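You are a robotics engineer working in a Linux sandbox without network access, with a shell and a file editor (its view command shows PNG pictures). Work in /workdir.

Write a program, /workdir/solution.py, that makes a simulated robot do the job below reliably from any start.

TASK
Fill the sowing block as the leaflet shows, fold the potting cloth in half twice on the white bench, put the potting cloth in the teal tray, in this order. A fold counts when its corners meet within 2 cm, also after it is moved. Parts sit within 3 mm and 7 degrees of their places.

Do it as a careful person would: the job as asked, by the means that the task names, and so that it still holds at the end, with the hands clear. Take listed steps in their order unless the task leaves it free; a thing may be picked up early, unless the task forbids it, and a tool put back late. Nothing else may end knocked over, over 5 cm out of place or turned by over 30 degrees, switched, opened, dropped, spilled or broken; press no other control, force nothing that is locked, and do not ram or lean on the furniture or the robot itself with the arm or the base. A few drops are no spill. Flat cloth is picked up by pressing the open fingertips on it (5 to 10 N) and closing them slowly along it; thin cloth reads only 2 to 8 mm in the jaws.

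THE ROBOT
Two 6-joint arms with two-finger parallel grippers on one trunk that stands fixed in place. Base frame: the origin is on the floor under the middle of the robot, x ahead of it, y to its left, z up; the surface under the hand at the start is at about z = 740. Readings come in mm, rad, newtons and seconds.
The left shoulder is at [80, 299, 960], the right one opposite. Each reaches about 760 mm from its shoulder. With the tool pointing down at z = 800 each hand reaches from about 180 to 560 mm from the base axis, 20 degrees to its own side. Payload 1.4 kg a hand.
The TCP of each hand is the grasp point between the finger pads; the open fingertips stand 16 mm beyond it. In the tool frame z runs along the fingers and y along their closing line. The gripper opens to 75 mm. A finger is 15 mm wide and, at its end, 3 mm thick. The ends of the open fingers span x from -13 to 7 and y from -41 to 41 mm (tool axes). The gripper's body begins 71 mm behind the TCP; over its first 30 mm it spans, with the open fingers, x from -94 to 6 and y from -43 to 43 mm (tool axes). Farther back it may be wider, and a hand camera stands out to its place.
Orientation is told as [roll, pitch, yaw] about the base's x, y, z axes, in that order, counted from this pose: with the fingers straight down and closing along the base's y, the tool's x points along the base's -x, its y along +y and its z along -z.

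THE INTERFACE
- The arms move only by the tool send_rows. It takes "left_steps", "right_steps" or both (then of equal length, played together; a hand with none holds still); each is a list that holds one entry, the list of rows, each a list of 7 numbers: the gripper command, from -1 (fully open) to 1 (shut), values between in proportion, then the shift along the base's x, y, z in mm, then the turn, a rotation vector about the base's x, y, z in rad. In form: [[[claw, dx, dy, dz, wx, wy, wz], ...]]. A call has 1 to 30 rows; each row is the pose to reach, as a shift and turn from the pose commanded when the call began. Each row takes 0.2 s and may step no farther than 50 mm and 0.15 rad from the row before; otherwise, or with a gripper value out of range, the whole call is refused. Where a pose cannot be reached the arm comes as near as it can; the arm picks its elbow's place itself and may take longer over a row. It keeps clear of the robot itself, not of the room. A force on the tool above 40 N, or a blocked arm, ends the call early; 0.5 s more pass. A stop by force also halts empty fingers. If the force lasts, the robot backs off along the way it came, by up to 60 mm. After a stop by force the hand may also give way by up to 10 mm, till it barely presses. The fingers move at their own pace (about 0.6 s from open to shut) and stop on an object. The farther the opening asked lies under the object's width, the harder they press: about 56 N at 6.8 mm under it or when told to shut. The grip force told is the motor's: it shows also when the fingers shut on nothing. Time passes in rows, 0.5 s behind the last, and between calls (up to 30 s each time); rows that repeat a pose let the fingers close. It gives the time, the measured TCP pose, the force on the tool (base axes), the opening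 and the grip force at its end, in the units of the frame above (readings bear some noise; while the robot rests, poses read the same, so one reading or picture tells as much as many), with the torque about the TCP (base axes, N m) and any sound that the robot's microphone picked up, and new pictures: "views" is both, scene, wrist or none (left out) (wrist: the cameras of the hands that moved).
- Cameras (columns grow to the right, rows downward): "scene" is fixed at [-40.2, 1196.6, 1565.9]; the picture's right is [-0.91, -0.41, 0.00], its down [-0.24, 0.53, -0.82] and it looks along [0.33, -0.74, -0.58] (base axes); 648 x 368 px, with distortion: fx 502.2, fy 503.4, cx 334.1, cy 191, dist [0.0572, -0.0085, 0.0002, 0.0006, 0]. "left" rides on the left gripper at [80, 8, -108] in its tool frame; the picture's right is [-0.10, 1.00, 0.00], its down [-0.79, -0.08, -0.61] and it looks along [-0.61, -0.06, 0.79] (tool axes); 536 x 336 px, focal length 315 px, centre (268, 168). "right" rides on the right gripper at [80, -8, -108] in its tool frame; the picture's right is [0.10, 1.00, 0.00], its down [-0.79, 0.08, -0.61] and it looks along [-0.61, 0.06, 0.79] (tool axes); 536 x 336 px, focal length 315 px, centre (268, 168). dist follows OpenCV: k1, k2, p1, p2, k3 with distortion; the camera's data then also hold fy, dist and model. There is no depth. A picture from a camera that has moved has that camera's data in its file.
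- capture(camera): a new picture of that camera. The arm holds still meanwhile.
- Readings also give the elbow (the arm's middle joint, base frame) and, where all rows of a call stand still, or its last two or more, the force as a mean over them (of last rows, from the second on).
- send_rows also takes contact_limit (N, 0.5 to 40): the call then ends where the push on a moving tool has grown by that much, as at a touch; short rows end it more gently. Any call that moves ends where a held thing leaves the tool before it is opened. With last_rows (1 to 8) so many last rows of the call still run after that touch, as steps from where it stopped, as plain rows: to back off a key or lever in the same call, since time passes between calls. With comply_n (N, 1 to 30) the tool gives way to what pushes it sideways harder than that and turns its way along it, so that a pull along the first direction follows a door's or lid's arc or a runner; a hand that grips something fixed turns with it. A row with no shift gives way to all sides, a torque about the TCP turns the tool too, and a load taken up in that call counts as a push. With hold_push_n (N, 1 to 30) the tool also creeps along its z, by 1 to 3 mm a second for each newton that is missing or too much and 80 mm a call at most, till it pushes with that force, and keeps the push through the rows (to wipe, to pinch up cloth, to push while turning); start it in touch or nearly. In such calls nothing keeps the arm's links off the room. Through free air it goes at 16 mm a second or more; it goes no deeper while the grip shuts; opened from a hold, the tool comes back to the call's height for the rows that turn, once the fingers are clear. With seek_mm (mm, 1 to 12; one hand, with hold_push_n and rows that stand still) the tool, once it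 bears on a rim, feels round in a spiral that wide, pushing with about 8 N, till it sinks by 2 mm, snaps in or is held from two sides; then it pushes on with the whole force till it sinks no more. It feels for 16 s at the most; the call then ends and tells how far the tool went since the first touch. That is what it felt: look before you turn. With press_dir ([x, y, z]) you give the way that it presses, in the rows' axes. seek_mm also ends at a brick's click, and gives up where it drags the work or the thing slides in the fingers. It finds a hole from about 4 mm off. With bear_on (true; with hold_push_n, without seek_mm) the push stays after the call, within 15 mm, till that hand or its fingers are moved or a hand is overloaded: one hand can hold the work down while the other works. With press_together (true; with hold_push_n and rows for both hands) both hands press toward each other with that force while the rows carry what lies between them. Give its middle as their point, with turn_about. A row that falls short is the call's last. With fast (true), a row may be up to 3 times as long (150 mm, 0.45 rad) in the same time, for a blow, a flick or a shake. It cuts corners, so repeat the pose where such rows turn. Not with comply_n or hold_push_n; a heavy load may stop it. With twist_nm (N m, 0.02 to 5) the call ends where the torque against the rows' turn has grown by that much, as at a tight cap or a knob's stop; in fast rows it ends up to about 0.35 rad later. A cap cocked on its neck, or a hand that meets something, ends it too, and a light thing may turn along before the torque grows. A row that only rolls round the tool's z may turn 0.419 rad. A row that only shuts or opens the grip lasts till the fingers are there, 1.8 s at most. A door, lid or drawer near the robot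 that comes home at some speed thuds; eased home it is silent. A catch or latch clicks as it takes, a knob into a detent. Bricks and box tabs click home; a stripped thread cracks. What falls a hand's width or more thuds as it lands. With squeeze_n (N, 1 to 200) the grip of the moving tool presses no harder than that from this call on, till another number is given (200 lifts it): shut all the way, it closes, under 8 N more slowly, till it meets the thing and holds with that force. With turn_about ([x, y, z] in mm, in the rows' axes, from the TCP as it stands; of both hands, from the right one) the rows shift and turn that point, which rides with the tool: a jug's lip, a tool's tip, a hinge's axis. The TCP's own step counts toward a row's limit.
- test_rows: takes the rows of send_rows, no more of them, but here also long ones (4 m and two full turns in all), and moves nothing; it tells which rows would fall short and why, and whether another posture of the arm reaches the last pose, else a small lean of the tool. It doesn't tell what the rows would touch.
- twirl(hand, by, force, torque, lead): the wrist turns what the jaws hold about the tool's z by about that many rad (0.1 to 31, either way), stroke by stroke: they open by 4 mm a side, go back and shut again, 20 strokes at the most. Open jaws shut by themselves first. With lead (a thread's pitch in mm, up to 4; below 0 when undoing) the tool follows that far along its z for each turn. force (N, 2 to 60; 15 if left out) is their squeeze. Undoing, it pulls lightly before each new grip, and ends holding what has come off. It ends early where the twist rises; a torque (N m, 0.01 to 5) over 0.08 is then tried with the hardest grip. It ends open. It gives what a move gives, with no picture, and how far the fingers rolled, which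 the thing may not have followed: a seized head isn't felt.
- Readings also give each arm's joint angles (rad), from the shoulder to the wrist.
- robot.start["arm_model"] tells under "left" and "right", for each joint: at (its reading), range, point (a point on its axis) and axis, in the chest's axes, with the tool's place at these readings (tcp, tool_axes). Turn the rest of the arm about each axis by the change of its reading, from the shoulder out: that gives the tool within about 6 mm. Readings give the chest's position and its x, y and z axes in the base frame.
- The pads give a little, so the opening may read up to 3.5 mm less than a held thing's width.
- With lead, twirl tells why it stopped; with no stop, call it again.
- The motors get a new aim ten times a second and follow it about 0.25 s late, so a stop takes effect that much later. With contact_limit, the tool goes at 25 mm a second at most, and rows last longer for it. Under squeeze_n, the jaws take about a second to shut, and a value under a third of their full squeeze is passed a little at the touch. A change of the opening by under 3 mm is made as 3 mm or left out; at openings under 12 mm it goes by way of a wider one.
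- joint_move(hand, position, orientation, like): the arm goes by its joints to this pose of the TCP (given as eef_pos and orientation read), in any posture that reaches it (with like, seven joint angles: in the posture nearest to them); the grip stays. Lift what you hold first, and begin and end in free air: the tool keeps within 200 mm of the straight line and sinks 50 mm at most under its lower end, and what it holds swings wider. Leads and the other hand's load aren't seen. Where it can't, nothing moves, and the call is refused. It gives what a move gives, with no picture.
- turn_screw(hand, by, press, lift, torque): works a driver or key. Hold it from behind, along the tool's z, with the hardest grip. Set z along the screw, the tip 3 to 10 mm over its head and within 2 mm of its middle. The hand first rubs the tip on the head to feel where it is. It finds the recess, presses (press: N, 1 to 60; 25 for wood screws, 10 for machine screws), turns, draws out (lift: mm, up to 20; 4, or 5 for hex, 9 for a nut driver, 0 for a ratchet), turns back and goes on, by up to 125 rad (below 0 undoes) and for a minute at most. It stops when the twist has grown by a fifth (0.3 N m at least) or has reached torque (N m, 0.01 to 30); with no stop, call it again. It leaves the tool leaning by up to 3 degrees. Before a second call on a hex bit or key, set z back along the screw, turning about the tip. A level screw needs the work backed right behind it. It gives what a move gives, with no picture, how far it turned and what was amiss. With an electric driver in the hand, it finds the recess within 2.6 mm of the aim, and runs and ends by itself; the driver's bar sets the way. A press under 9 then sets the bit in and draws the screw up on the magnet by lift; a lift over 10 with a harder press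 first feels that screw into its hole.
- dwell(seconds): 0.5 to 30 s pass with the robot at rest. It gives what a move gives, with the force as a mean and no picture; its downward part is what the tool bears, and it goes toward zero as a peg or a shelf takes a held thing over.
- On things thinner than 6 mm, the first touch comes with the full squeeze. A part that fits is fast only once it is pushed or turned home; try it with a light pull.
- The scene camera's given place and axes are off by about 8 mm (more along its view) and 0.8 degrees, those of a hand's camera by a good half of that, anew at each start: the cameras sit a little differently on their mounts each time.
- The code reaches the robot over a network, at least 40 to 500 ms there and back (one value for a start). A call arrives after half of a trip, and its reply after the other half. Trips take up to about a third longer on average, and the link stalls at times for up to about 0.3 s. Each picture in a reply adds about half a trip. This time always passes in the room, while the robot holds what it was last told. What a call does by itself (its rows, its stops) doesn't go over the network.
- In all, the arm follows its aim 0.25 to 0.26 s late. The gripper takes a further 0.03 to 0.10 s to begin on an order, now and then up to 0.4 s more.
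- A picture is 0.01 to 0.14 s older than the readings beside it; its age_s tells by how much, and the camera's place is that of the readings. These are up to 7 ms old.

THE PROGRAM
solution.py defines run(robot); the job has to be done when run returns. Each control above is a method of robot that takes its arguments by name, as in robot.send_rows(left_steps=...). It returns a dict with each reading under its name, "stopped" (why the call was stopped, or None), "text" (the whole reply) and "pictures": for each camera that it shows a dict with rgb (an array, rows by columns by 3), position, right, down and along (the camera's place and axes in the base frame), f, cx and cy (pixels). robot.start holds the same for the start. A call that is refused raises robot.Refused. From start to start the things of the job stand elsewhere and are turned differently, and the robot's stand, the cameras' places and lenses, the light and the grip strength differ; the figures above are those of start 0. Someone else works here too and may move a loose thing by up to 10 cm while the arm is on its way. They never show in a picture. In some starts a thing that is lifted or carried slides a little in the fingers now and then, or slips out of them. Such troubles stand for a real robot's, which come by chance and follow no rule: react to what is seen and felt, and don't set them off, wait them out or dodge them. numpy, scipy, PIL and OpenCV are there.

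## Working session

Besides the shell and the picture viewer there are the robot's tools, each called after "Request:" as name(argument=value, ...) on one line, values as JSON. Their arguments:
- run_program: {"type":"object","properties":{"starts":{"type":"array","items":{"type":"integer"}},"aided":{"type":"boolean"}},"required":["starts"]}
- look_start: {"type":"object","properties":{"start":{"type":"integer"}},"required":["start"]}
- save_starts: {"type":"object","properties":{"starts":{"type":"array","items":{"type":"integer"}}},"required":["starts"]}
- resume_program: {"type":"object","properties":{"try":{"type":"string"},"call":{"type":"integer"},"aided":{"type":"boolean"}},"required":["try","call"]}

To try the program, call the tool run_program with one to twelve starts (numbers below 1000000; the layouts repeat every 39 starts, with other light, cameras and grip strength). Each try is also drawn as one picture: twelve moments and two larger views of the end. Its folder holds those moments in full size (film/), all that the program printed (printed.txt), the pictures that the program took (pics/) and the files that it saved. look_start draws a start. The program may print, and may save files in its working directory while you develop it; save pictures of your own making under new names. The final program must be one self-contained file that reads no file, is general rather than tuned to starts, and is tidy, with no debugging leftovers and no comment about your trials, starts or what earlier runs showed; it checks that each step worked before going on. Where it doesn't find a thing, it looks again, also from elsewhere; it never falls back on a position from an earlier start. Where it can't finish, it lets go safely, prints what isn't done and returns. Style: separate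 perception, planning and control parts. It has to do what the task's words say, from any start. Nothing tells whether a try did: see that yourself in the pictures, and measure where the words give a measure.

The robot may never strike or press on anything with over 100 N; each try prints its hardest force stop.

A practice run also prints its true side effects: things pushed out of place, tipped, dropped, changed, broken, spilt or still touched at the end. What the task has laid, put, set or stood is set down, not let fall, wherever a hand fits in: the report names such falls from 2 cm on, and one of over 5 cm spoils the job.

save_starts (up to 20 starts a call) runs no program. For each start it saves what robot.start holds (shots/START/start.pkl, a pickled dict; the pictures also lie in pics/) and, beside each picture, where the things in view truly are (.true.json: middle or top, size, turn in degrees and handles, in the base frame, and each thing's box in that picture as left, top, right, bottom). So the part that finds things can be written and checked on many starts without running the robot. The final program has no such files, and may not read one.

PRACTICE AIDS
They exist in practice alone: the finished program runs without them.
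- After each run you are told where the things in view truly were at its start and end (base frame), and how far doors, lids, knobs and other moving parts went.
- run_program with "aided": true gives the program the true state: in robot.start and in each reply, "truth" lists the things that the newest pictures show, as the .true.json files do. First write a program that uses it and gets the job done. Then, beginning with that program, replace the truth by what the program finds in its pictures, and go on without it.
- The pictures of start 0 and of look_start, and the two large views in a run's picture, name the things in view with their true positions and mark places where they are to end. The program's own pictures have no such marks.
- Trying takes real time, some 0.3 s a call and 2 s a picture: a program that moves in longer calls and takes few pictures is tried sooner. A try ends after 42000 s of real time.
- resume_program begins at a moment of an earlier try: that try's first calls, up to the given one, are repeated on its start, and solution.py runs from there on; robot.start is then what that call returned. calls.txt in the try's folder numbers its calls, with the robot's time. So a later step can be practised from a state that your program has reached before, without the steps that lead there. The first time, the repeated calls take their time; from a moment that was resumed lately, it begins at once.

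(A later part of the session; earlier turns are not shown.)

```bash
cd /workdir/src && cat 46_folds.py
```

```text
# ======================================================================================================
# Planning: work on the cloth
# ======================================================================================================

def border_of(low, high, count=7):
    """Points around a level rectangle."""
    points = grid_of(np.linspace(low[0], high[0], count), np.linspace(low[1], high[1], count), [0])
    return points[(np.isin(points[:, 0], (low[0], high[0]))) | np.isin(points[:, 1], (low[1], high[1]))]


class Site:
    """The bench's front edge and the things around the cloth: the filled block, the tray, the leaflet and what stands at the back."""

    def __init__(self, edge, block, tray):
        self.edge, self.tray = edge, tray
        foot = [max(block[0, 3] + 80, edge + 415), block[1, 3] - 325, BENCH]
        leaning = pose_of(foot, about(1, 20 * DEG)) @ pose_of([100, 400, 100])
        self.boxes = {"block": (block, np.r_[Block.HALF, 72]), "tray": (tray, np.r_[Tray.OUTER.half, Tray.RIM - BENCH]),
                      "leaflet": (leaning, np.array([100, 400, 200])), "back": (pose_of([edge + 640, 0, BENCH]), np.array([100, 900, 150]))}

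    def room(self, points, names=None):
        distances = [box_distance(apply(np.linalg.inv(pose), points), half)
                     for name, (pose, half) in self.boxes.items() if names is None or name in names]
        return np.minimum.reduce(distances)

    def hand_room(self, points):
        """A hand may also reach into the tray."""
        inside = (Tray.INNER - np.abs(apply(np.linalg.inv(self.tray), points)[..., :2])).min(-1)
        return np.minimum(self.room(points, ("block", "leaflet", "back")), np.maximum(self.room(points, ("tray",)), inside))

    def roomy_place(self, near, radius):
        """A place close to a given one where a round thing has room, or nearly."""
        shifts = grid_of(np.arange(-100, 101, 10), np.arange(-150, 151, 10), [0])
        places = shifts + [*near[:2], BENCH]
        lack = radius - np.minimum(self.room(places), places[:, 0] - self.edge + 70)
        return places[np.hypot(5 * np.maximum(lack, 0), np.linalg.norm(shifts, axis=1)).argmin(), :2]

    def strains(self, rig, tools, gap):
        """How far tool poses go past the comfortable limits of an arm and its surroundings; 2 is too far."""
        kinematics, joints = rig.kinematics, rig.joints_for(tools, 1)
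        miss = np.linalg.norm(rig.tool(joints)[..., :3, 3] - tools[..., :3, 3], axis=-1)
        past = np.maximum(kinematics.LIMITS[:, 0] + [0.05, 0.05, 0.2, 0.05, 0.05, 0.07] - joints, joints - kinematics.LIMITS[:, 1] + 0.06)
        balls = Hand.balls(gap)
        balls = np.r_[balls[:-3:3], balls[-3:]]
        centres = apply(tools, balls[:, :3])
        room = np.minimum(self.hand_room(centres), np.where(balls[:, 2] < -10, centres[..., 2] - BENCH + 6, np.inf)) - balls[:, 3]
        others = np.stack([(miss - 4) / 3, (14 - body_clearance(kinematics, joints, Hand.OPEN)) / 4, (12 - room.min(-1)) / 4], -1)
        return np.maximum(np.concatenate([past / [0.02, 0.02, 0.08, 0.025, 0.02, 0.025], others], -1), 0), joints


def best_values(rate, seeds, steps):
    """Least squares over stacked trials; rate gives strains and dislikes. Returns values and their worst strain."""
    def misses(trials):
        return np.concatenate([part.reshape(len(trials), -1) for part in rate(trials)], 1)

    def slopes(values):
        table = misses(values + np.r_[np.zeros((1, len(steps))), np.diag(steps * 0.02)])
        return (table[1:] - table[0]).T / (steps * 0.02)

    fits = [least_squares(lambda values: misses(values[None])[0], seed, slopes, x_scale=steps, max_nfev=40, ftol=1e-3) for seed in seeds]
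    values = min(fits, key=lambda fit: fit.cost).x
    return values, rate(values[None])[0].max()


def leaving(tool):
    """The way out of the laid cloth: back along the fingers, then up."""
    back = tool @ pose_of([0, 0, -35])
    return np.stack([back, shifted(back, 85 * UP)], -3)


def finger_tools(frames, offsets, lean, tilt, facing):
    """Tool poses that close along the x of level frames, with one fingertip at their origin and the grasp point so far ahead of it.

    lean points the fingers along x, tilt points them along y times facing.
    """
    leaning = frames[..., :3, :3] @ about(1, -lean)
    tips = frames[..., :3, 3] + leaning[..., 0] * np.asarray(offsets)[..., None]
    return Hand.on_tips(tips, leaning @ about(2, facing * np.pi / 2) @ about(1, np.pi - tilt))


def stacked(parts):
    """The parts of a rating side by side, one row for each trial, counting only what is above zero."""
    return np.concatenate([np.maximum(part, 0).reshape(len(part), -1) for part in parts], 1)


class Pat:
    """A hand presses the packet's corners flat in the tray, since the pinch leaves the top one curled up.

    The values of a plan are the hand's yaw, tilt and lean.
    """

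    GAP, FORCE, INSET = 6.0, 10.0, (11, 8)

    def __init__(self, site, rig, packet):
        border = apply(np.linalg.inv(packet.frame), packet.points)
        self.site, self.rig, self.spot = site, rig, apply(packet.frame, [*(border[[4, 5], [0, 1]] - self.INSET), 9])

    def tools(self, values):
        """Above the spot, near it and on it."""
        axes = about(2, values[..., 0]) @ about(0, values[..., 2]) @ about(1, np.pi - values[..., 1])
        return Hand.on_tips(self.spot + np.outer([110, 45, 0], UP), np.repeat(axes[..., None, :, :], 3, -3))

    def plan(self):
        """Finds the most upright hand that the arm can bring there; gives its worst strain."""
        def rate(values):
            return stacked([self.site.strains(self.rig, self.tools(values), self.GAP)[0]]), (values - liked) / leeway

        liked, leeway = np.r_[heading(self.spot - self.rig.kinematics.base), 0, 0], np.array([60, 30, 25]) * DEG
        self.values, strain = best_values(rate, liked + leeway * np.array([[0, 0.7, 0], [1, 0.5, 0], [-1, 0.5, 0]]), leeway)
        return strain


class Drape:
    """The first fold: both hands pinch up a ridge across the cloth, lift it till the halves hang, and lay these down trailing.

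    The ridge's frame has y along the ridge and x toward the trailing halves. The values of a plan are the place and
    yaw of that frame at the end and, for both hands, the tilt along the ridge at the pinch and afterwards, and the
    lean toward the trailing cloth when lifted, at touchdown and at the end.
    """

    GAP, FORCE, OFFSETS = 46.0, 12.0, (126, -134)
    # Share of the way to the laying frame, x in it, height, step apart, share of the second tilt and of the three leans.
    STATIONS = np.array([[0, 0, 110, 40, 0, 0, 0, 0], [0, 0, 45, 0, 0, 0, 0, 0], [0, 0, 0, 0, 0, 0, 0, 0], [0, 0, 192, 0, 0.2, 1, 0, 0],
                         [1, 213, 192, 0, 1, 0, 1, 0], [1, 213, 157, 0, 1, 0, 1, 0], [1, 203, 127, 0, 1, 0, 0.9, 0.1],
                         [1, 153, 122, 0, 1, 0, 0.7, 0.3], [1, 20, 22, 0, 1, 0, 0, 1], [1, 0, 8, 0, 1, 0, 0, 1]])

    def __init__(self, site, rigs, cloth):
        self.site, self.rigs, self.ridge = site, rigs, place_of(cloth.frame @ Cloth.MIDDLE)

    def between(self, first, counts):
        """So many stations on each leg from the given station on."""
        legs = zip(self.STATIONS[first:], self.STATIONS[first + 1:], counts)
        return np.concatenate([np.linspace(start, end, count + 1)[1:] for start, end, count in legs])

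    def frames(self, values, stations):
        share = stations[:, 0]
        end = values[..., None, :3] + about(2, values[..., 2])[..., None, :, 0] * (stations[:, 1] / np.maximum(share, 1e-9))[:, None]
        frames = frame_at(self.ridge + (end - self.ridge) * share[:, None], self.ridge[2] + wrap(end[..., 2] - self.ridge[2]) * share)
        return shifted(frames, stations[:, 2:3] * UP)

    def tools(self, values, stations):
        frames, courses = self.frames(values, stations), []
        for hand, offset in enumerate(self.OFFSETS):
            tilts, leans = values[..., 3 + hand:7:2], values[..., 7 + hand::2]
            tilt = tilts[..., :1] + (tilts[..., 1:] - tilts[..., :1]) * stations[:, 4]
            spots = frames @ pose_of(np.outer(offset + np.sign(offset) * stations[:, 3], [0, 1, 0]))
            courses.append(finger_tools(spots, 0.0, leans @ stations[:, 5:8].T, tilt, -np.sign(offset)))
        return courses

    def strains(self, values):
        stations = np.r_[self.STATIONS[:1], self.between(0, (1, 1, 2, 5, 1, 1, 1, 2, 1))]
        parts, balls = [], []
        for rig, tools in zip(self.rigs, self.tools(values, stations)):
            strains, joints = self.site.strains(rig, np.concatenate([tools, leaving(tools[:, -1])], 1), self.GAP)
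            parts.append(strains)
            balls.append(arm_balls(rig.kinematics, joints))
        frames, (length, width) = self.frames(values, stations), Cloth.OPEN.half
        hanging = apply(frames[:, 4:10], grid_of([0], np.linspace(-width, width, 7), [14 - length]))
        swept = apply(frames[:, -1], border_of([-10, -width], [self.STATIONS[4, 1] + 15, width], 9))
        laid = apply(frames[:, -1], border_of([-10, -width], [length - 10, width], 2))
        return stacked([*parts, (18 - room_between(*balls)) / 4, (25 - self.site.room(hanging, ("block", "leaflet"))) / 10,
                        (6 - self.site.room(swept)) / 12, (self.site.edge + 4 - laid[..., 0]) / 8])

    def plan(self):
        """Finds the values nearest to the liked ones that the arms can carry out; gives their worst strain.

        The folded cloth should come to lie where there is room to turn it.
        """
        def rate(values):
            lack = np.linalg.norm(Cloth.STRIP.half) + 12 - self.site.room(values[:, 1:2] * [0, 1, 0] + [liked[0] + 100, -20, BENCH], ("block", "tray"))
            return self.strains(values), np.c_[(values - liked) / leeway, (values[:, 5:7] - values[:, 3:5]) / (3 * DEG), np.maximum(lack, 0) / 15]

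        liked = np.r_[max(self.site.edge + 30, 320), -60, np.array([0, 12, 12, 12, 12, 0, 0, 0, 0, 20, 20]) * DEG]
        leeway = np.r_[20, 70, np.array([6, 6, 6, 8, 8, 10, 10, 10, 10, 8, 8]) * DEG]
        self.values, strain = best_values(rate, liked + leeway * np.array([[0], [0.7], [-0.7]]), leeway)
        return strain

    @property
    def strip(self):
        """The frame of the folded cloth."""
        return frame_at(self.values, self.values[2]) @ pose_of([Cloth.STRIP.half[0] - 12, 0, 0])


@dataclass
class Pinch:
    """How a hand takes the strip's end. Its inner finger stands still on the cloth while the outer one closes on it.

    outer is where that finger starts, counted from the hem, and drop how much lower it runs; inset is counted from
    the strip's side, and slack is how far the hand then gives way toward the other.
    """

    facing: int
    gap: float
    outer: float
    drop: float
    inset: float
    slack: float
    tilt: float

    @property
    def inner(self):
        return self.outer + self.gap


class Flip:
    """The second fold: both hands take the strip's near end, draw it up and lay it over onto the far end.

    The left hand has the open corner, the right one grips beside the first fold. Their outer fingers start on the
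    bench and push the hems ahead of them, so that both layers buckle into the jaws. After the laying these fingers
    stroke the pinched end out and press it down.

    The frames of the two ends lie at their open corners, with x away from the robot. The values of a plan are the
    near frame's place and yaw, the x in it where the end hangs, and for both hands the turn, lean and tilt at the
    pinch, in the hang and at the end.
    """

    PINCHES = (Pinch(-1, 47, -5.8, 1.3, 17, 0, 22 * DEG), Pinch(1, 44, -5, 0, 23, 6, 12 * DEG))
    FORCE, CREEP, OVERSHOOT, ASIDE, OPENING = 15.0, 4.0, 8.5, -1.0, 30.0
    ABOVE, NEAR, ON, SHUT, RAISED, RISING, HANGING, OVER, DOWN, LAID, OPENED, STROKED, PRESSED, CLEAR = range(14)

    def __init__(self, site, rigs, strip):
        self.site, self.rigs, self.far = site, rigs, None
        border = apply(np.linalg.inv(strip.frame), strip.points)
        self.near = strip.frame @ pose_of([border[4, 0], border[5, 1], 0], about(2, -90 * DEG))
        self.to_strip = np.linalg.inv(self.near) @ strip.frame
        sides = -self.PINCHES[0].inset, border[10, 0] - border[4, 0] + self.PINCHES[1].inset
        self.stations = [self.stations_of(*hand) for hand in zip(self.PINCHES, border[5, 1] - border[[5, 9], 1], sides)]

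    def stations_of(self, pinch, hem, y):
        """Rows of frame (near, hang, far), the inner fingertip's x, y and z in it, gap, stage and share of the stage's lean."""
        x, gap, inside, length = hem + pinch.inner, pinch.gap, y + pinch.slack, Cloth.STRIP.half[1]
        crease, radius, stroked = self.OVERSHOOT - length, length - 12 - x, self.OPENING + self.OVERSHOOT - 11 - hem
        return np.array([
            [0, x, y - 25 * pinch.facing, 110, gap, 0, 1], [0, x, y, 45, gap, 0, 1], [0, x, y, 2, gap, 0, 1], [0, x + self.CREEP, y, 2, 0, 0, 1],
            [0, x + self.CREEP - 8, inside, 18, 0, 0.15, 1], [0.5, x / 2, inside, 95 - x / 2, 0, 0.6, 1], [1, 0, inside, 170 - x, 0, 1, 1],
            [2, crease + 0.25 * radius, inside, 0.97 * radius, 0, 1.35, 1], [2, crease + 0.8 * radius, inside, 0.58 * radius, 0, 1.7, 1],
            [2, self.OVERSHOOT - x, inside, 8, 0, 2, 1], [2, self.OVERSHOOT - x + 10, inside, 12, self.OPENING, 2, 0.2],
            *([2, stroked, inside, z, self.OPENING, 2, 0.2] for z in (12, 6, 90))])

    def ends(self, values):
        """The near frame and the far one. Till it is seen, the far end is expected where the hanging strip drags it."""
        near = frame_at(values, values[..., 2])
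        return near, near @ pose_of((values[..., 3:4] + 221) * [1, 0, 0]) if self.far is None else np.broadcast_to(self.far, near.shape)

    def tools(self, values, hand, stations=None):
        pinch, stations = self.PINCHES[hand], self.stations[hand] if stations is None else stations
        (near, far), (which, _, _, _, gap, stage, share) = self.ends(values), stations.T
        hang = near[..., None, :, :] @ pose_of((values[..., 3:4] * which)[..., None] * [1, 0, 0])
        frames = np.where(which[:, None, None] < 2, hang, (far @ pose_of([0, self.ASIDE, 0]))[..., None, :, :])
        weights = np.maximum(1 - np.abs(stage[:, None] - np.arange(3)), 0)
        turn, lean, tilt = np.moveaxis(weights @ values[..., 4 + 9 * hand:13 + 9 * hand].reshape(values.shape[:-1] + (3, 3)), -1, 0)
        lean = lean * share + weights[:, 0] * np.arctan(pinch.drop / np.maximum(gap, 12))
        return finger_tools(frames @ pose_of(stations[:, 1:4], about(2, turn)), -gap / 2, lean, tilt, pinch.facing)

    def closing(self, hand, gaps):
        """The planned tool poses on the cloth at these gaps."""
        start, end = self.stations[hand][[self.ON, self.SHUT]]
        return self.tools(self.values, hand, end + np.outer(np.asarray(gaps) / self.PINCHES[hand].gap, start - end))

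    def strains(self, values):
        tools = [self.tools(values, hand) for hand in (0, 1)]
        parts, joints = zip(*(self.site.strains(rig, course, self.OPENING) for rig, course in zip(self.rigs, tools)))
        arms = room_between(*(arm_balls(rig.kinematics, way) for rig, way in zip(self.rigs, joints)))
        balls = Hand.balls(20)[:-1]
        hands = room_between(*((apply(course[:, 1:], balls[:, :3]), balls[:, 3]) for course in tools))
        crease = apply(self.ends(values)[1], grid_of([-2 * Cloth.PACKET.half[0]], [0, -2 * Cloth.PACKET.half[1]], [0]))
        return stacked([*parts, (12 - arms) / 4, (14 - hands) / 2, (self.site.edge + 12 - crease[..., 0]) / 8])

    def solve(self, liked, leeway, free, strains):
        """Finds the free values nearest to the liked ones that the arms can carry out; gives their worst strain."""
        def filled(chosen):
            values = np.tile(liked, (len(chosen), 1))
            values[:, free] = chosen
            return values

        def rate(chosen):
            values = filled(chosen)
            return strains(values), np.c_[(values - liked) / leeway, (values[:, [12, 21]] - values[:, [6, 15]]) / (5 * DEG)]

        chosen, strain = best_values(rate, [liked[free]], leeway[free])
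        self.values = filled(chosen[None])[0]
        return strain

    def preferences(self, place):
        """The liked values with the near frame at a place, their leeway, and which of them may vary anywhere."""
        angles = [[0, lean * DEG, pinch.tilt] for pinch in self.PINCHES for lean in (0, -5, -30)]
        leeway = np.r_[25, 60, 10 * DEG, 25, np.tile([3, 3, 6, 10, 15, 6, 6, 6, 6], 2) * DEG]
        return np.r_[place, -45, np.ravel(angles)], leeway, np.setdiff1d(np.arange(3, 22), [5, 14])

    def plan(self):
        """For the strip as it lies."""
        return self.solve(*self.preferences(place_of(self.near)), self.strains)

    def plan_end(self, far):
        """Anew from the hang on, for a far end that has been seen."""
        self.far = far
        return self.solve(self.values, self.preferences(np.zeros(3))[1], np.r_[10:13, 19:22], self.strains)

    def best_place(self):
        """The strip's place and yaw where the flip works best."""
        def strains(values):
            border = apply(self.ends(values)[0] @ self.to_strip, border_of(-Cloth.STRIP.half, Cloth.STRIP.half, 9))
            return stacked([self.strains(values), (15 - self.site.room(border)) / 12, (self.site.edge + 40 - border[..., 0]) / 10])

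        liked, leeway, free = self.preferences([360, -20, 0])
        self.solve(liked, leeway, np.r_[:3, free], strains)
        return place_of(self.ends(self.values)[0] @ self.to_strip)

    @property
    def packet(self):
        """The frame of the folded cloth."""
        return self.ends(self.values)[1] @ pose_of([*-Cloth.PACKET.half, 0])


class Slide:
    """One hand presses its open fingertips on the cloth and takes it along an arc over the bench.

    The spot is chosen so that a plain pull there gives the wanted turn, since a twist makes the layers slip. The
    fingertips stay on all layers and off the springy folds. A strip buckles where it is pushed along or bent toward
    its open side, so on that end the pull is kept lengthwise. The values of a plan are the cloth's place and yaw at
    the end, the spot and the hand's yaw in the cloth's frame, and the hand's tilt at the start and at the end.
    """

    FOLLOWED = 0.85

    def __init__(self, site, rig, cloth):
        self.site, self.rig, self.start, self.half = site, rig, place_of(cloth.frame), cloth.outline.half
        folded = np.array([cloth.outline is not Cloth.OPEN, cloth.outline is Cloth.PACKET])
        self.low, self.high = 30 + 15 * folded - self.half, self.half - 30
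        self.frail = cloth.outline is Cloth.STRIP

    def frames(self, values, shares):
        turn = wrap(values[..., 2:3] - self.start[2])
        chord = ((values[..., :2] - self.start[:2]) @ [1, 1j])[..., None]
        part = chord * np.exp(0.5j * turn * (shares - 1)) * shares * np.sinc(shares * turn / 2 / np.pi) / np.sinc(turn / 2 / np.pi)
        return frame_at(self.start[:2] + np.stack([part.real, part.imag], -1), self.start[2] + turn * shares)

    def tools(self, values, shares):
        hands = self.frames(values, shares) @ pose_of(values[..., None, 3:6] * [1, 1, 0], about(2, values[..., 5:6]))
        tilt = values[..., 6:7] + (values[..., 7:8] - values[..., 6:7]) * shares
        return Hand.on_tips(hands[..., :3, 3], hands[..., :3, :3] @ about(1, np.pi - tilt))

    def strains(self, values):
        shares = np.linspace(0, 1, 6)
        tools = self.tools(values, shares)
        arm = self.site.strains(self.rig, np.concatenate([tools, shifted(tools[:, [0, -1]], 110 * UP)], 1), Hand.OPEN)[0]
        tips = values[:, None, 3:5] + about(2, values[:, 5])[:, None, :2, 1] * [[39], [-39]]
        border = apply(self.frames(values, shares), border_of(-self.half, self.half, 9))
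        room, ahead = self.site.room(border), border[..., 0] - self.site.edge
        return stacked([arm, (self.low - tips) / 4, (tips - self.high) / 4, self.frail * self.buckling(values),
                        (np.minimum(room[:, :1], 10) - room) / 8, (np.minimum(ahead[:, :1], 0) - ahead) / 25])

    def load(self, values):
        """The pull in the cloth's frame, as a complex share of the whole effort, and the twist that the fingertips must add."""
        turn, radius = wrap(values[:, 2] - self.start[2]), 0.54 * np.linalg.norm(self.half)
        way = (values[:, :2] - self.start[:2]) @ [1, 1j] * np.exp(-1j * (self.start[2] + turn / 2)) / np.sinc(turn / 2 / np.pi)
        effort = np.hypot(np.abs(way), turn * radius) + 5
        return way / effort, (turn * radius**2 - (values[:, 3:5] @ [1, -1j] * way).imag) / effort

    def buckling(self, values):
        (pull, twist), turning = self.load(values), np.tanh(4 * wrap(values[:, 2] - self.start[2]))
        lever = -values[:, 4] * turning
        bend = np.maximum(lever + 40 * turning**2, 0) * (pull.real + 0.9 * turning * pull.imag)
        return np.c_[(lever - self.half[1] / 2) / 2, bend / 3, (np.abs(twist) - 46) / 8]

    def dislikes(self, values):
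        """The twist, and how far the fingertips are from the cloth's leading side."""
        pull, twist = self.load(values)
        return np.c_[twist / 25, (0.8 * self.half.min() * np.abs(pull) - (values[:, 3:5] @ [1, -1j] * pull).real) / 70]

    def plan(self, goal, leeway):
        """The plan that comes nearest to the goal's place and yaw; gives its cost and its worst strain."""
        def rate(values):
            return self.strains(values), np.c_[(values[:, :3] - goal) / leeway, self.dislikes(values), values[:, 6:] / (35 * DEG)]

        turn = wrap(goal[2] - self.start[2])
        facing = heading((goal[:2] + self.start[:2]) / 2 - self.rig.kinematics.base[:2]) - self.start[2] - turn / 2
        seeds = [np.r_[goal, 0, y, facing + swing, 0.2, 0.2] for y in self.half[1] * np.array([-0.4, 0.4]) for swing in (0, -0.8, 0.8)]
        self.values, strain = best_values(rate, seeds, np.r_[leeway, 30, 30, 0.3, 0.2, 0.2])
        return sum((part**2).sum() for part in rate(self.values[None])), strain


def best_slide(site, rigs, cloth, goal, leeway):
    """The better arm's slide toward the goal, and its worst strain."""
    slides = [Slide(site, rig, cloth) for rig in rigs]
    ratings = [slide.plan(goal, leeway) for slide in slides]
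    best = ratings.index(min(ratings))
    return slides[best], ratings[best][1]


class Haul:
    """A hand grips the packet across its last fold, raises that edge and trails the rest over the tray's rim.

    The upper finger comes down on the front of the round fold, since behind its crest it would roll up the top layer.
    A fold that slopes like a ramp escapes this grip, so with each miss that finger starts farther back.
    The values of a plan are the packet's place and yaw at the start, how far aside and how turned it ends in the
    tray, and the hand's tilt along the fold and its lean toward the trailing cloth, each at the grip and at the end.
    """

    GAP, OPENING, LEAN, THINNEST = 42.0, 22.0, 40 * DEG, 1.0
    ABOVE, NEAR, ON, SHUT, RAISED, OVER, ACROSS, DOWN, LAID = range(9)
    # Frame (the fold at the start, the packet at the end), the lower fingertip's x and z in it, gap and share of the second angles.
    STATIONS = np.array([[0, -45, 110, GAP, 0], [0, -40, 35, GAP, 0], [0, -26.5, -1, GAP, 0], [0, 11, -1, 0, 0], [0, -9, 65, 0, 0.1],
                         [1, 76, 65, 0, 0.5], [1, -30, 65, 0, 0.9], [1, -68, 30, 0, 1], [1, -72, 12, 0, 1]])

    def __init__(self, site, rig, packet, misses=0):
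        self.site, self.rig, self.start = site, rig, place_of(packet.frame)
        self.fold = pose_of([apply(np.linalg.inv(packet.frame), packet.points[12])[0], 0, 0])
        self.stations = self.STATIONS.copy()
        self.stations[[self.ON, self.SHUT], 1] += np.minimum(misses * np.array([7, 2.5]), [28, 5])
        self.stations[self.SHUT, 2] -= 2 * min(misses, 1)
        self.middle = frame_at(site.tray[:2, 3], (heading(site.tray[:3, 0]) - np.pi / 4) % (np.pi / 2) + np.pi / 4)

    def ends(self, values):
        """The packet's frames at the start and in the tray."""
        return frame_at(values, values[..., 2]), self.middle @ pose_of(values[..., 3:4] * [0, 1, 0], about(2, values[..., 4]))

    def tools(self, values):
        (start, end), (which, x, z, gap, share) = self.ends(values), self.stations.T
        frames = np.where(which[:, None, None] < 1, (start @ self.fold)[..., None, :, :], end[..., None, :, :])
        tilt, lean = (values[..., k:k + 1] + (values[..., k + 1:k + 2] - values[..., k:k + 1]) * share for k in (5, 7))
        return finger_tools(frames @ pose_of(np.c_[x, 0 * x, z]), gap / 2, lean, tilt, -1)

    def bends(self, values):
        """How far the packet turns on its way to the tray, how far that way runs across it, and its length."""
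        start, end = self.ends(values)
        turn, way = wrap(values[:, 2] - heading(end[:, :3, 0])), (start @ self.fold)[:, :3, 3] - apply(end, [self.STATIONS[self.OVER, 1], 0, 0])
        return turn, wrap(heading(way) - values[:, 2] + turn / 2), np.linalg.norm(way, axis=1)

    def strains(self, values):
        tools, (turn, across, length) = self.tools(values), self.bends(values)
        carrying = np.concatenate([tools[:, self.SHUT:], leaving(tools[:, -1])], 1)
        corners = apply(np.linalg.inv(self.site.tray) @ self.ends(values)[1], border_of(-Cloth.PACKET.half, Cloth.PACKET.half, 2))
        return stacked([self.site.strains(self.rig, tools[:, :self.SHUT], self.GAP)[0],
                        self.site.strains(self.rig, carrying, self.OPENING)[0], (np.abs(corners[..., :2]) - Tray.INNER + 8) / 3,
                        (np.abs(turn) - 22 * DEG) / (8 * DEG), (np.abs(across) - 16 * DEG) / (8 * DEG), (length - 170) / 40])

    def solve(self, free, more):
        """Finds the free values nearest to the liked ones, heeding more strains; gives the worst strain."""
        def rate(chosen):
            values = np.tile(liked, (len(chosen), 1))
            values[:, free] = chosen
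            bends = np.transpose(self.bends(values)) - [0, 0, 90]
            dislikes = np.c_[(values - liked) / leeway, (values[:, 6] - values[:, 5]) / (15 * DEG), bends / [15 * DEG, 8 * DEG, 25]]
            return stacked([self.strains(values), *more(values)]), dislikes

        liked, leeway = np.r_[self.start, 0, 0, 0, 0, self.LEAN, 28 * DEG], np.r_[150, 500, 5, 6, np.array([6, 25, 25, 3, 10]) * DEG]
        seed = np.r_[place_of(self.middle @ pose_of([255, 0, 0])), liked[3:]]
        self.values = liked.copy()
        seeds = seed, seed + leeway * [0, 0, 0, 0, 0, 1, 1, 0, -1]
        self.values[free], strain = best_values(rate, [seed[free] for seed in seeds], np.r_[30, 30, 0.2, leeway[3:]][free])
        return strain

    def plan(self):
        """For the packet as it lies."""
        return self.solve(np.arange(3, 9), lambda values: [])

    def best_place(self):
        """The packet's place and yaw where the haul works best."""
        def more(values):
            border = apply(self.ends(values)[0], border_of(-Cloth.PACKET.half, Cloth.PACKET.half))
            return (30 - self.site.room(border)) / 12, (self.site.edge + 25 - border[..., 0]) / 10

        self.solve(np.arange(9), more)
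        return self.values[:3]
```

```bash
cd /workdir/src && cat 78_fold.py 90_run.py
```

```text
class Folding:
    """Folds the cloth twice and takes it to the tray."""

    HOLDING, STAGGER = 0.7, 15.0

    def __init__(self, workplace):
        self.workplace, self.body, self.watch = workplace, workplace.body, Watch(workplace)
        self.arms, self.rigs = self.body.arms, [arm.rig for arm in self.body.arms]
        self.cloth, self.holders, self.hauls = None, [], 0

    def find(self, outline=None, frame=None):
        """See where the cloth is now, which is expected in a new frame if one is given. A new shape may not have come about."""
        before = (self.cloth.outline, self.cloth.frame if outline or frame is None else frame)
        self.cloth = self.watch.find_cloth(*[(outline, frame)] * bool(outline), before)

    def hover(self, courses, gaps):
        """Bring the hands above the cloth, one after the other, and down to the second pose of their courses."""
        for arm in self.arms:
            if len(courses) > 1 or arm not in courses:
                self.workplace.park(arm)
        for (arm, course), gap in zip(courses.items(), gaps):
            self.body.travel(arm, arm.rig.joints_for(course[0]), gap)
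        if not self.body.follow_all({arm: course[1:2] for arm, course in courses.items()}, 20, rest=1):
            raise Setback("the hands do not get down to the cloth")
        if not self.watch.unmoved(courses, self.cloth):
            raise Setback("the cloth is not where it was")

    def carry(self, courses, step, **options):
        """Move the hands that have gripped the cloth, and check that they still have it."""
        self.holders = list(courses)
        done = self.body.follow_all(courses, step, **options)
        if min(arm.gap for arm in courses) < self.HOLDING:
            raise Setback("the cloth is not in the fingers")
        if not done and not self.body.follow_all({arm: course[-1:] for arm, course in courses.items()}, step / 2, **options):
            raise Setback("the hands are stopped on their way")

    def let_go(self, gap=25.0):
        arms, self.holders = self.holders, []
        self.body.play({arm: arm.wanted[None] for arm in arms}, dict.fromkeys(arms, gap), rest=1, touching=True)
        self.body.follow_all({arm: leaving(arm.goal) for arm in arms}, 12)

    def back_off(self):
        """Lower and let go whatever the hands still have of the cloth, and raise them."""
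        if self.holders:
            drop = min(apply(arm.goal, Hand.TIP * UP)[2] for arm in self.holders) - Tray.RIM - 5
            self.body.follow_all({arm: [shifted(arm.goal, -max(drop, 0) * UP)] for arm in self.holders}, 12, touching=True)
            self.let_go()
        self.body.follow_all({arm: [shifted(arm.goal, max(CARRY_HEIGHT + 15 - arm.goal[2, 3], 0) * UP)] for arm in self.arms}, 15)

    def persist(self, step, complaint):
        """Repeat a step, which is told the number of the attempt, till it tells that it is done."""
        for attempt in range(11):
            try:
                if step(attempt):
                    return
            except Setback as setback:
                say('SETBACK',setback); SHOT('setback')  # DEV
                self.back_off()
                self.find()
        raise Failure(complaint)

    def check_corners(self):
        if self.cloth.stagger > self.STAGGER:
            raise Failure("the corners of the cloth do not meet")

    def slide(self, goal, leeway):
        """Take the cloth toward a place and yaw, as far as an arm can, and see where it has got to.

        Where it would brush against things, it is only taken roughly there, or only turned, or only given room for that.
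        """
        site, place = self.watch.site, place_of(self.cloth.frame)
        roomy = site.roomy_place(place, np.linalg.norm(self.cloth.outline.half) + 30)
        for aim, slack in ((goal, leeway), (goal, [40, 60, leeway[2]]), ([*roomy, goal[2]], [40, 40, leeway[2]]), ([*roomy, place[2]], leeway)):
            slide, strain = best_slide(site, self.rigs, self.cloth, np.array(aim), np.array(slack))
            if strain < 1.7:
                break
        say('slide',self.rigs.index(slide.rig),round(strain,1),np.round(goal/np.array([1,1,DEG])),np.round(slide.values/[1,1,DEG,1,1,DEG,DEG,DEG]))  # DEV
        if strain > 2.5:
            raise Failure("no hand can shift the cloth")
        arm = self.arms[self.rigs.index(slide.rig)]
        ends = slide.tools(slide.values, np.array([0.0, 1.0]))
        tools = slide.tools(slide.values, np.linspace(0, 1, len(poses_between(*ends, 7, 0.06)) + 1))
        self.hover({arm: shifted(tools[0], np.outer([110, 45], UP))}, [Hand.OPEN])
        press = Press.onto(self.body, {arm: tools[0]}, 6)
        press.slide(arm, tools)
        press.ease()
        self.back_off()
        self.find(frame=slide.frames(slide.values, np.array([slide.FOLLOWED]))[0])
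        SHOT('slid')  # DEV

    def worth_sliding(self, strain, goal, leeway):
        """Whether the cloth should go to a better place, rather than be worked on with this strain."""
        off = goal - place_of(self.cloth.frame)
        return strain > 2 or (np.abs([*off[:2], wrap(off[2])]) > leeway).any()

    def drape(self, drape):
        def courses(stations):
            return dict(zip(self.arms, drape.tools(drape.values, stations)))

        self.hover(courses(drape.STATIONS[:2]), [drape.GAP] * 2)
        Press.onto(self.body, {arm: course[0] for arm, course in courses(drape.STATIONS[2:3]).items()}, drape.FORCE).pinch_up()
        lift = drape.between(2, (12,))
        self.carry(courses(lift[:1]), 8, touching=True, rest=1)
        self.carry(courses(np.r_[lift[1:], drape.between(3, (22,))]), 45)
        self.carry(courses(drape.between(4, (3, 3, 4, 12, 3))), 45)
        self.let_go()

    def fold_once(self):
        def step(attempt):
            drape = Drape(self.watch.site, self.rigs, self.cloth)
            strain = drape.plan()
            say('drape',round(strain,1),np.round(drape.values/np.r_[1,1,[DEG]*11]).astype(int).tolist())  # DEV
            if strain > 1 + min(0.2 * attempt, 1) or abs(place_of(self.cloth.frame)[2]) > 13 * DEG:
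                self.slide(np.array([max(self.watch.edge + 180, 460), -40, 0]), [15, 100, 8 * DEG])
            else:
                self.drape(drape)
                self.find(Cloth.STRIP, drape.strip)
                SHOT('fold')  # DEV
            return self.cloth.outline is Cloth.STRIP

        self.cloth = self.watch.survey()
        SHOT('start')  # DEV
        self.persist(step, "the open cloth does not get folded")
        self.check_corners()

    def flip(self, flip):
        def courses(first, last):
            return {arm: flip.tools(flip.values, hand)[first:last + 1] for hand, arm in enumerate(self.arms)}

        self.hover(courses(flip.ABOVE, flip.NEAR), [pinch.gap for pinch in flip.PINCHES])
        press = Press.onto(self.body, {arm: course[0] for arm, course in courses(flip.ON, flip.ON).items()}, flip.FORCE)
        SHOT('press')  # DEV
        press.pinch({arm: partial(flip.closing, hand) for hand, arm in enumerate(self.arms)})
        self.carry(courses(flip.RAISED, flip.RAISED), 20, touching=True, rest=1)
        SHOT('pinched')  # DEV
        self.carry(courses(flip.RISING, flip.HANGING), 20, rest=1)
        for station in (flip.OVER, flip.DOWN):
            self.carry(courses(station, station), 12, rest=1)
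            flip.plan_end(self.watch.far_end(flip.ends(flip.values)[1]))
            say('end',np.round(place_of(flip.far)/[1,1,DEG],1),np.round(flip.values[[10,11,12,19,20,21]]/DEG)); SHOT('in')  # DEV
        self.carry(courses(flip.DOWN, flip.LAID), 15, rest=1)
        SHOT('laid')  # DEV
        self.holders = []
        self.body.follow_all(courses(flip.OPENED, flip.OPENED), 6, dict.fromkeys(self.arms, flip.OPENING), touching=True, rest=1)
        self.body.follow_all(courses(flip.STROKED, flip.STROKED), 8, touching=True, rest=1)
        press = Press(self.body, {arm: course[0] for arm, course in courses(flip.PRESSED, flip.PRESSED).items()}, flip.FORCE)
        SHOT('under')  # DEV
        press.ease()
        self.body.follow_all(courses(flip.CLEAR, flip.CLEAR), 15)

    def fold_again(self):
        def step(attempt):
            flip = Flip(self.watch.site, self.rigs, self.cloth)
            strain = flip.plan() if abs(wrap(place_of(self.cloth.frame)[2] - goal[2])) < 20 * DEG else np.inf
            say('flip',round(strain,1),strain<99 and np.round(flip.values/np.r_[1,1,DEG,1,[DEG]*18]).astype(int).tolist())  # DEV
            if strain > 0.8 + 0.15 * attempt and self.worth_sliding(strain, goal, leeway):
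                self.slide(goal, leeway)
            else:
                self.flip(flip)
                self.find(Cloth.PACKET, flip.packet)
                SHOT('fold')  # DEV
            return self.cloth.outline is Cloth.PACKET

        goal, leeway = Flip(self.watch.site, self.rigs, self.cloth).best_place(), [12, 12, 5 * DEG]
        self.persist(step, "the cloth does not get folded a second time")
        self.check_corners()

    def haul(self, haul):
        arm, tools = self.workplace.right, haul.tools(haul.values)
        self.hover({arm: tools[:haul.ON]}, [haul.GAP])
        on, shut = tools[[haul.ON, haul.SHUT]]
        self.body.follow(arm, [shifted(on, 5 * UP)], 10, rest=1)
        self.body.settle(arm, shifted(on, 5 * UP), Hand.TIP * UP, 1.5, 2)
        self.body.follow(arm, [on], 5, touching=True)
        closing = nudged(on, np.outer(np.linspace(0.1, 1, 10), twist_between(on, shut)))
        SHOT('beak')  # DEV
        self.body.play({arm: arm.rig.joints_for(closing)}, {arm: 0.0}, rest=4, touching=True, squeeze_n=5)
        self.holders, self.hauls = [arm], self.hauls + 1
        if self.body.grip(arm, 0.0) < haul.THINNEST:
            raise Setback("the fold is not in the fingers")
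        SHOT('gripped')  # DEV
        self.carry({arm: tools[haul.RAISED:haul.OVER]}, 12)
        self.carry({arm: tools[haul.OVER:]}, 12)
        SHOT('in')  # DEV
        self.let_go(haul.OPENING)

    def pat(self):
        arm, pat = self.workplace.right, Pat(self.watch.site, self.rigs[1], self.cloth)
        if pat.plan() < 2:
            tools = pat.tools(pat.values)
            self.hover({arm: tools}, [pat.GAP])
            Press.onto(self.body, {arm: tools[-1]}, pat.FORCE).ease()
            self.back_off()
        SHOT('patted')  # DEV

    def put_away(self):
        def step(attempt):
            if self.watch.in_tray(self.cloth):
                self.pat()
                return True
            haul = Haul(self.watch.site, self.rigs[1], self.cloth, self.hauls)
            strain = haul.plan()
            say('haul',round(strain,1),np.round(haul.values/np.r_[1,1,DEG,1,[DEG]*5]).astype(int).tolist())  # DEV
            goal, leeway = Haul(self.watch.site, self.rigs[1], self.cloth).best_place(), [20, 20, 6 * DEG]
            if strain > 1 + min(0.25 * attempt, 1) and self.worth_sliding(strain, goal, leeway):
                self.slide(goal, leeway)
            else:
                self.haul(haul)
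                self.find(frame=haul.ends(haul.values)[1])
                SHOT('tray')  # DEV
            return False

        self.persist(step, "the cloth does not get into the tray")
        self.check_corners()


def run(robot):
    workplace = Workplace(robot)
    filling, folding = Filling(workplace), Folding(workplace)
    steps = {"fill the sowing block": (filling.run, filling.back_off),
             "fold the cloth in half": (folding.fold_once, folding.back_off),
             "fold it in half again": (folding.fold_again, folding.back_off),
             "put the cloth in the teal tray": (folding.put_away, folding.back_off)}
    for count, (step, back_off) in enumerate(steps.values()):
        try:
            step()
        except Exception as trouble:
            say('FAILED',traceback.format_exc())  # DEV
            print(f"Stopped: {trouble}. Not done: {'; '.join(list(steps)[count:])}.")
            back_off()
            break
    else:
        print("Done: the block is filled, and the cloth lies in the tray, folded twice.")
    for arm in workplace.body.arms:
        workplace.park(arm)
```

```bash
cd /workdir/dev && cat u6.py; cat lg.sh; for s in 162 171 174; do echo == $s; ./lg.sh 100_start$s | sed -n '/SHOT start/,$p' | cut -c1-220; done
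```

```text
import re,sys,glob,numpy as np
rows=[]
for r in sys.argv[1:]:
  for d in sorted(glob.glob(f'/workdir/runs/{r}_start*')):
    s=int(d.split('start')[1]); last=None; kind=None; sl=None
    for l in open(d+'/log.txt'):
        m=re.search(r'SHOT (\w+) \d+ ((?:\S+ ){4})top (\d+)',l)
        if m:
            C=np.array([[float(x) for x in c.split(',')] for c in m.group(2).split()]); top=int(m.group(3))
        m=re.search(r'\] slide (\d) ([\d.]+) \[(.*?)\] \[(.*?)\]',l)
        if m: sl=(int(m.group(1)),float(m.group(2)),np.array(m.group(3).split(),float),np.array(m.group(4).split(),float))
        m=re.search(r'RESULT (\w) (\w+) (\d+) at (\S+) (\S+) (\S+)',l)
        if m:
            at=np.array(m.groups()[3:],float); L=np.linalg.norm(C[0]-C[1])
            if m.group(1)=='S' and m.group(2)=='slid':
                I=lambda a:' '.join('%d'%x for x in a)
                rows.append((s%39,f'{r}_{s} L{s%39} {"LR"[sl[0]]} {sl[1]} from {I(last[0])} aim {I(sl[3][:3])} spot {I(sl[3][3:6])} got {I(at-sl[3][:3])} dlen {L-last[1]:.0f} mis {last[2]}>{m.group(3)}'))
            last=(at,L,m.group(3))
for r in sorted(rows,key=lambda x:x[0]): print(r[1])
#!/bin/bash
for f in /workdir/runs/$1*/log.txt; do echo $f; grep -v "settle\|search\|unmoved\|OFFS\|far end\|\] end" $f | cut -c1-${2:-130}; done
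== 162
[441 751s] SHOT start 441 191,123,2 193,-200,1 536,-204,1 534,119,1 top 3 g 0.0 0.0
[441 751s] RESULT O start 0 at 365 -41 1 | -172,166 -173,-157 170,-165 171,158
[441 751s] drape 0.2 [307, -21, -1, 13, 12, 13, 12, 0, 0, 9, 5, 20, 20]
[455 790s]   pinch [2.4, 2.4]
[472 828s] SHOT fold 471 470,134,1 451,-188,1 452,-193,3 466,128,3 top 18 g 24.5 0.0
[472 828s] RESULT S fold 7 at 379 -30 -2 | 85,167 77,-155 78,-160 82,161
[472 828s] flip inf False
[472 828s] slide 0 0.9 [ 494. -133.   91.] [ 378. -108.   91.  -22.   97. -154.  -34.    9.]
[486 870s]   short [ 14.64 -34.1   -0.  ]
[528 945s] FAILED Traceback (most recent call last):
  File "solution.py", line 2714, in run
    step()
    ~~~~^^
  File "solution.py", line 2653, in fold_again
    self.persist(step, "the cloth does not get folded a second time")
    ~~~~~~~~~~~~^^^^^^^^^^^^^^^^^^^^^^^^^^^^^^^^^^^^^^^^^^^^^^^^^^^^^
  File "solution.py", line 2542, in persist
    if step(attempt):
       ~~~~^^^^^^^^^
  File "solution.py", line 2645, in step
    self.slide(goal, leeway)
    ~~~~~~~~~~^^^^^^^^^^^^^^
  File "solution.py", line 2576, in slide
    self.find(frame=slide.frames(slide.values, np.array([slide.FOLLOWED]))[0])
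    ~~~~~~~~~^^^^^^^^^^^^^^^^^^^^^^^^^^^^^^^^^^^^^^^^^^^^^^^^^^^^^^^^^^^^^^^^^
  File "solution.py", line 2502, in find
    self.cloth = self.watch.find_cloth(*[(outline, frame)] * bool(outline), before)
                 ~~~~~~~~~~~~~~~~~~~~~^^^^^^^^^^^^^^^^^^^^^^^^^^^^^^^^^^^^^^^^^^^^^
  File "solution.py", line 2448, in find_cloth
    raise Failure("the cloth lies crumpled")
<run_path>.Failure: the cloth lies crumpled

[530 952s] END
== 171
[448 900s] SHOT start 448 302,97,2 305,-227,1 648,-230,1 645,94,1 top 3 g 0.0 0.0
[448 900s] RESULT O start 0 at 474 -65 1 | -171,163 -171,-161 172,-167 172,157
[448 900s] drape 1.0 [306, -57, -2, 5, 12, 6, 12, 8, 0, 17, 4, 20, 20]
[448 900s] slide 0 0.0 [460. -40.   0.] [ 460.  -61.   -0. -131.    9.  -15.   -0.    0.]
[457 928s]   short [-11.54   4.32  -0.  ]
[470 959s] SHOT slid 470 294,100,2 293,-224,1 636,-230,1 637,92,1 top 2 g 75.0 0.0
[470 959s] RESULT O slid 0 at 465 -65 0 | -171,165 -172,-159 171,-165 172,157
[470 959s] drape 1.0 [307, -57, -2, 5, 12, 6, 12, 6, -1, 17, 4, 19, 20]
[485 998s]   pinch [2.1, 2.5]
[502 1040s] SHOT fold 501 466,103,1 454,-220,1 456,-223,3 461,97,3 top 18 g 25.2 0.0
[502 1040s] RESULT S fold 8 at 377 -62 -1 | 87,166 78,-157 80,-160 82,160
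[502 1040s] flip inf False
[502 1040s] slide 1 0.4 [ 440. -140.   94.] [ 436. -141.   96.  -40.   93.    0.   -0.   -0.]
[513 1078s]   short [  3.2  -10.19  -0.  ]
[552 1155s] FAILED Traceback (most recent call last):
  File "solution.py", line 2714, in run
    step()
    ~~~~^^
  File "solution.py", line 2653, in fold_again
    self.persist(step, "the cloth does not get folded a second time")
    ~~~~~~~~~~~~^^^^^^^^^^^^^^^^^^^^^^^^^^^^^^^^^^^^^^^^^^^^^^^^^^^^^
  File "solution.py", line 2542, in persist
    if step(attempt):
       ~~~~^^^^^^^^^
  File "solution.py", line 2645, in step
    self.slide(goal, leeway)
    ~~~~~~~~~~^^^^^^^^^^^^^^
  File "solution.py", line 2576, in slide
    self.find(frame=slide.frames(slide.values, np.array([slide.FOLLOWED]))[0])
    ~~~~~~~~~^^^^^^^^^^^^^^^^^^^^^^^^^^^^^^^^^^^^^^^^^^^^^^^^^^^^^^^^^^^^^^^^^
  File "solution.py", line 2502, in find
    self.cloth = self.watch.find_cloth(*[(outline, frame)] * bool(outline), before)
                 ~~~~~~~~~~~~~~~~~~~~~^^^^^^^^^^^^^^^^^^^^^^^^^^^^^^^^^^^^^^^^^^^^^
  File "solution.py", line 2446, in find_cloth
    raise Failure(f"the {name} was not found")
<run_path>.Failure: the potting cloth was not found

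[554 1161s] END
== 174
[418 731s] SHOT start 418 237,71,2 248,-253,1 590,-248,1 580,76,1 top 3 g 0.0 0.0
[418 731s] RESULT O start 0 at 414 -88 2 | -172,165 -171,-159 171,-165 171,159
[418 731s] drape 0.2 [309, -70, 1, 13, 12, 14, 12, 0, 0, 11, 4, 20, 20]
[432 767s]   pinch [2.5, 2.5]
[449 806s] SHOT fold 448 460,99,1 467,-224,1 469,-229,3 457,94,3 top 18 g 24.5 0.0
[449 806s] RESULT S fold 6 at 383 -72 2 | 85,168 78,-155 80,-160 81,163
[449 806s] flip inf False
[449 806s] slide 1 0.7 [ 442. -129.   96.] [ 439. -144.   96.  -40.   93.    0.    0.    0.]
[458 839s]   short [ 1.97 -6.51 -0.  ]
[497 904s] FAILED Traceback (most recent call last):
  File "solution.py", line 2714, in run
    step()
    ~~~~^^
  File "solution.py", line 2653, in fold_again
    self.persist(step, "the cloth does not get folded a second time")
    ~~~~~~~~~~~~^^^^^^^^^^^^^^^^^^^^^^^^^^^^^^^^^^^^^^^^^^^^^^^^^^^^^
  File "solution.py", line 2542, in persist
    if step(attempt):
       ~~~~^^^^^^^^^
  File "solution.py", line 2645, in step
    self.slide(goal, leeway)
    ~~~~~~~~~~^^^^^^^^^^^^^^
  File "solution.py", line 2576, in slide
    self.find(frame=slide.frames(slide.values, np.array([slide.FOLLOWED]))[0])
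    ~~~~~~~~~^^^^^^^^^^^^^^^^^^^^^^^^^^^^^^^^^^^^^^^^^^^^^^^^^^^^^^^^^^^^^^^^^
  File "solution.py", line 2502, in find
    self.cloth = self.watch.find_cloth(*[(outline, frame)] * bool(outline), before)
                 ~~~~~~~~~~~~~~~~~~~~~^^^^^^^^^^^^^^^^^^^^^^^^^^^^^^^^^^^^^^^^^^^^^
  File "solution.py", line 2446, in find_cloth
    raise Failure(f"the {name} was not found")
<run_path>.Failure: the potting cloth was not found

[499 910s] END
```

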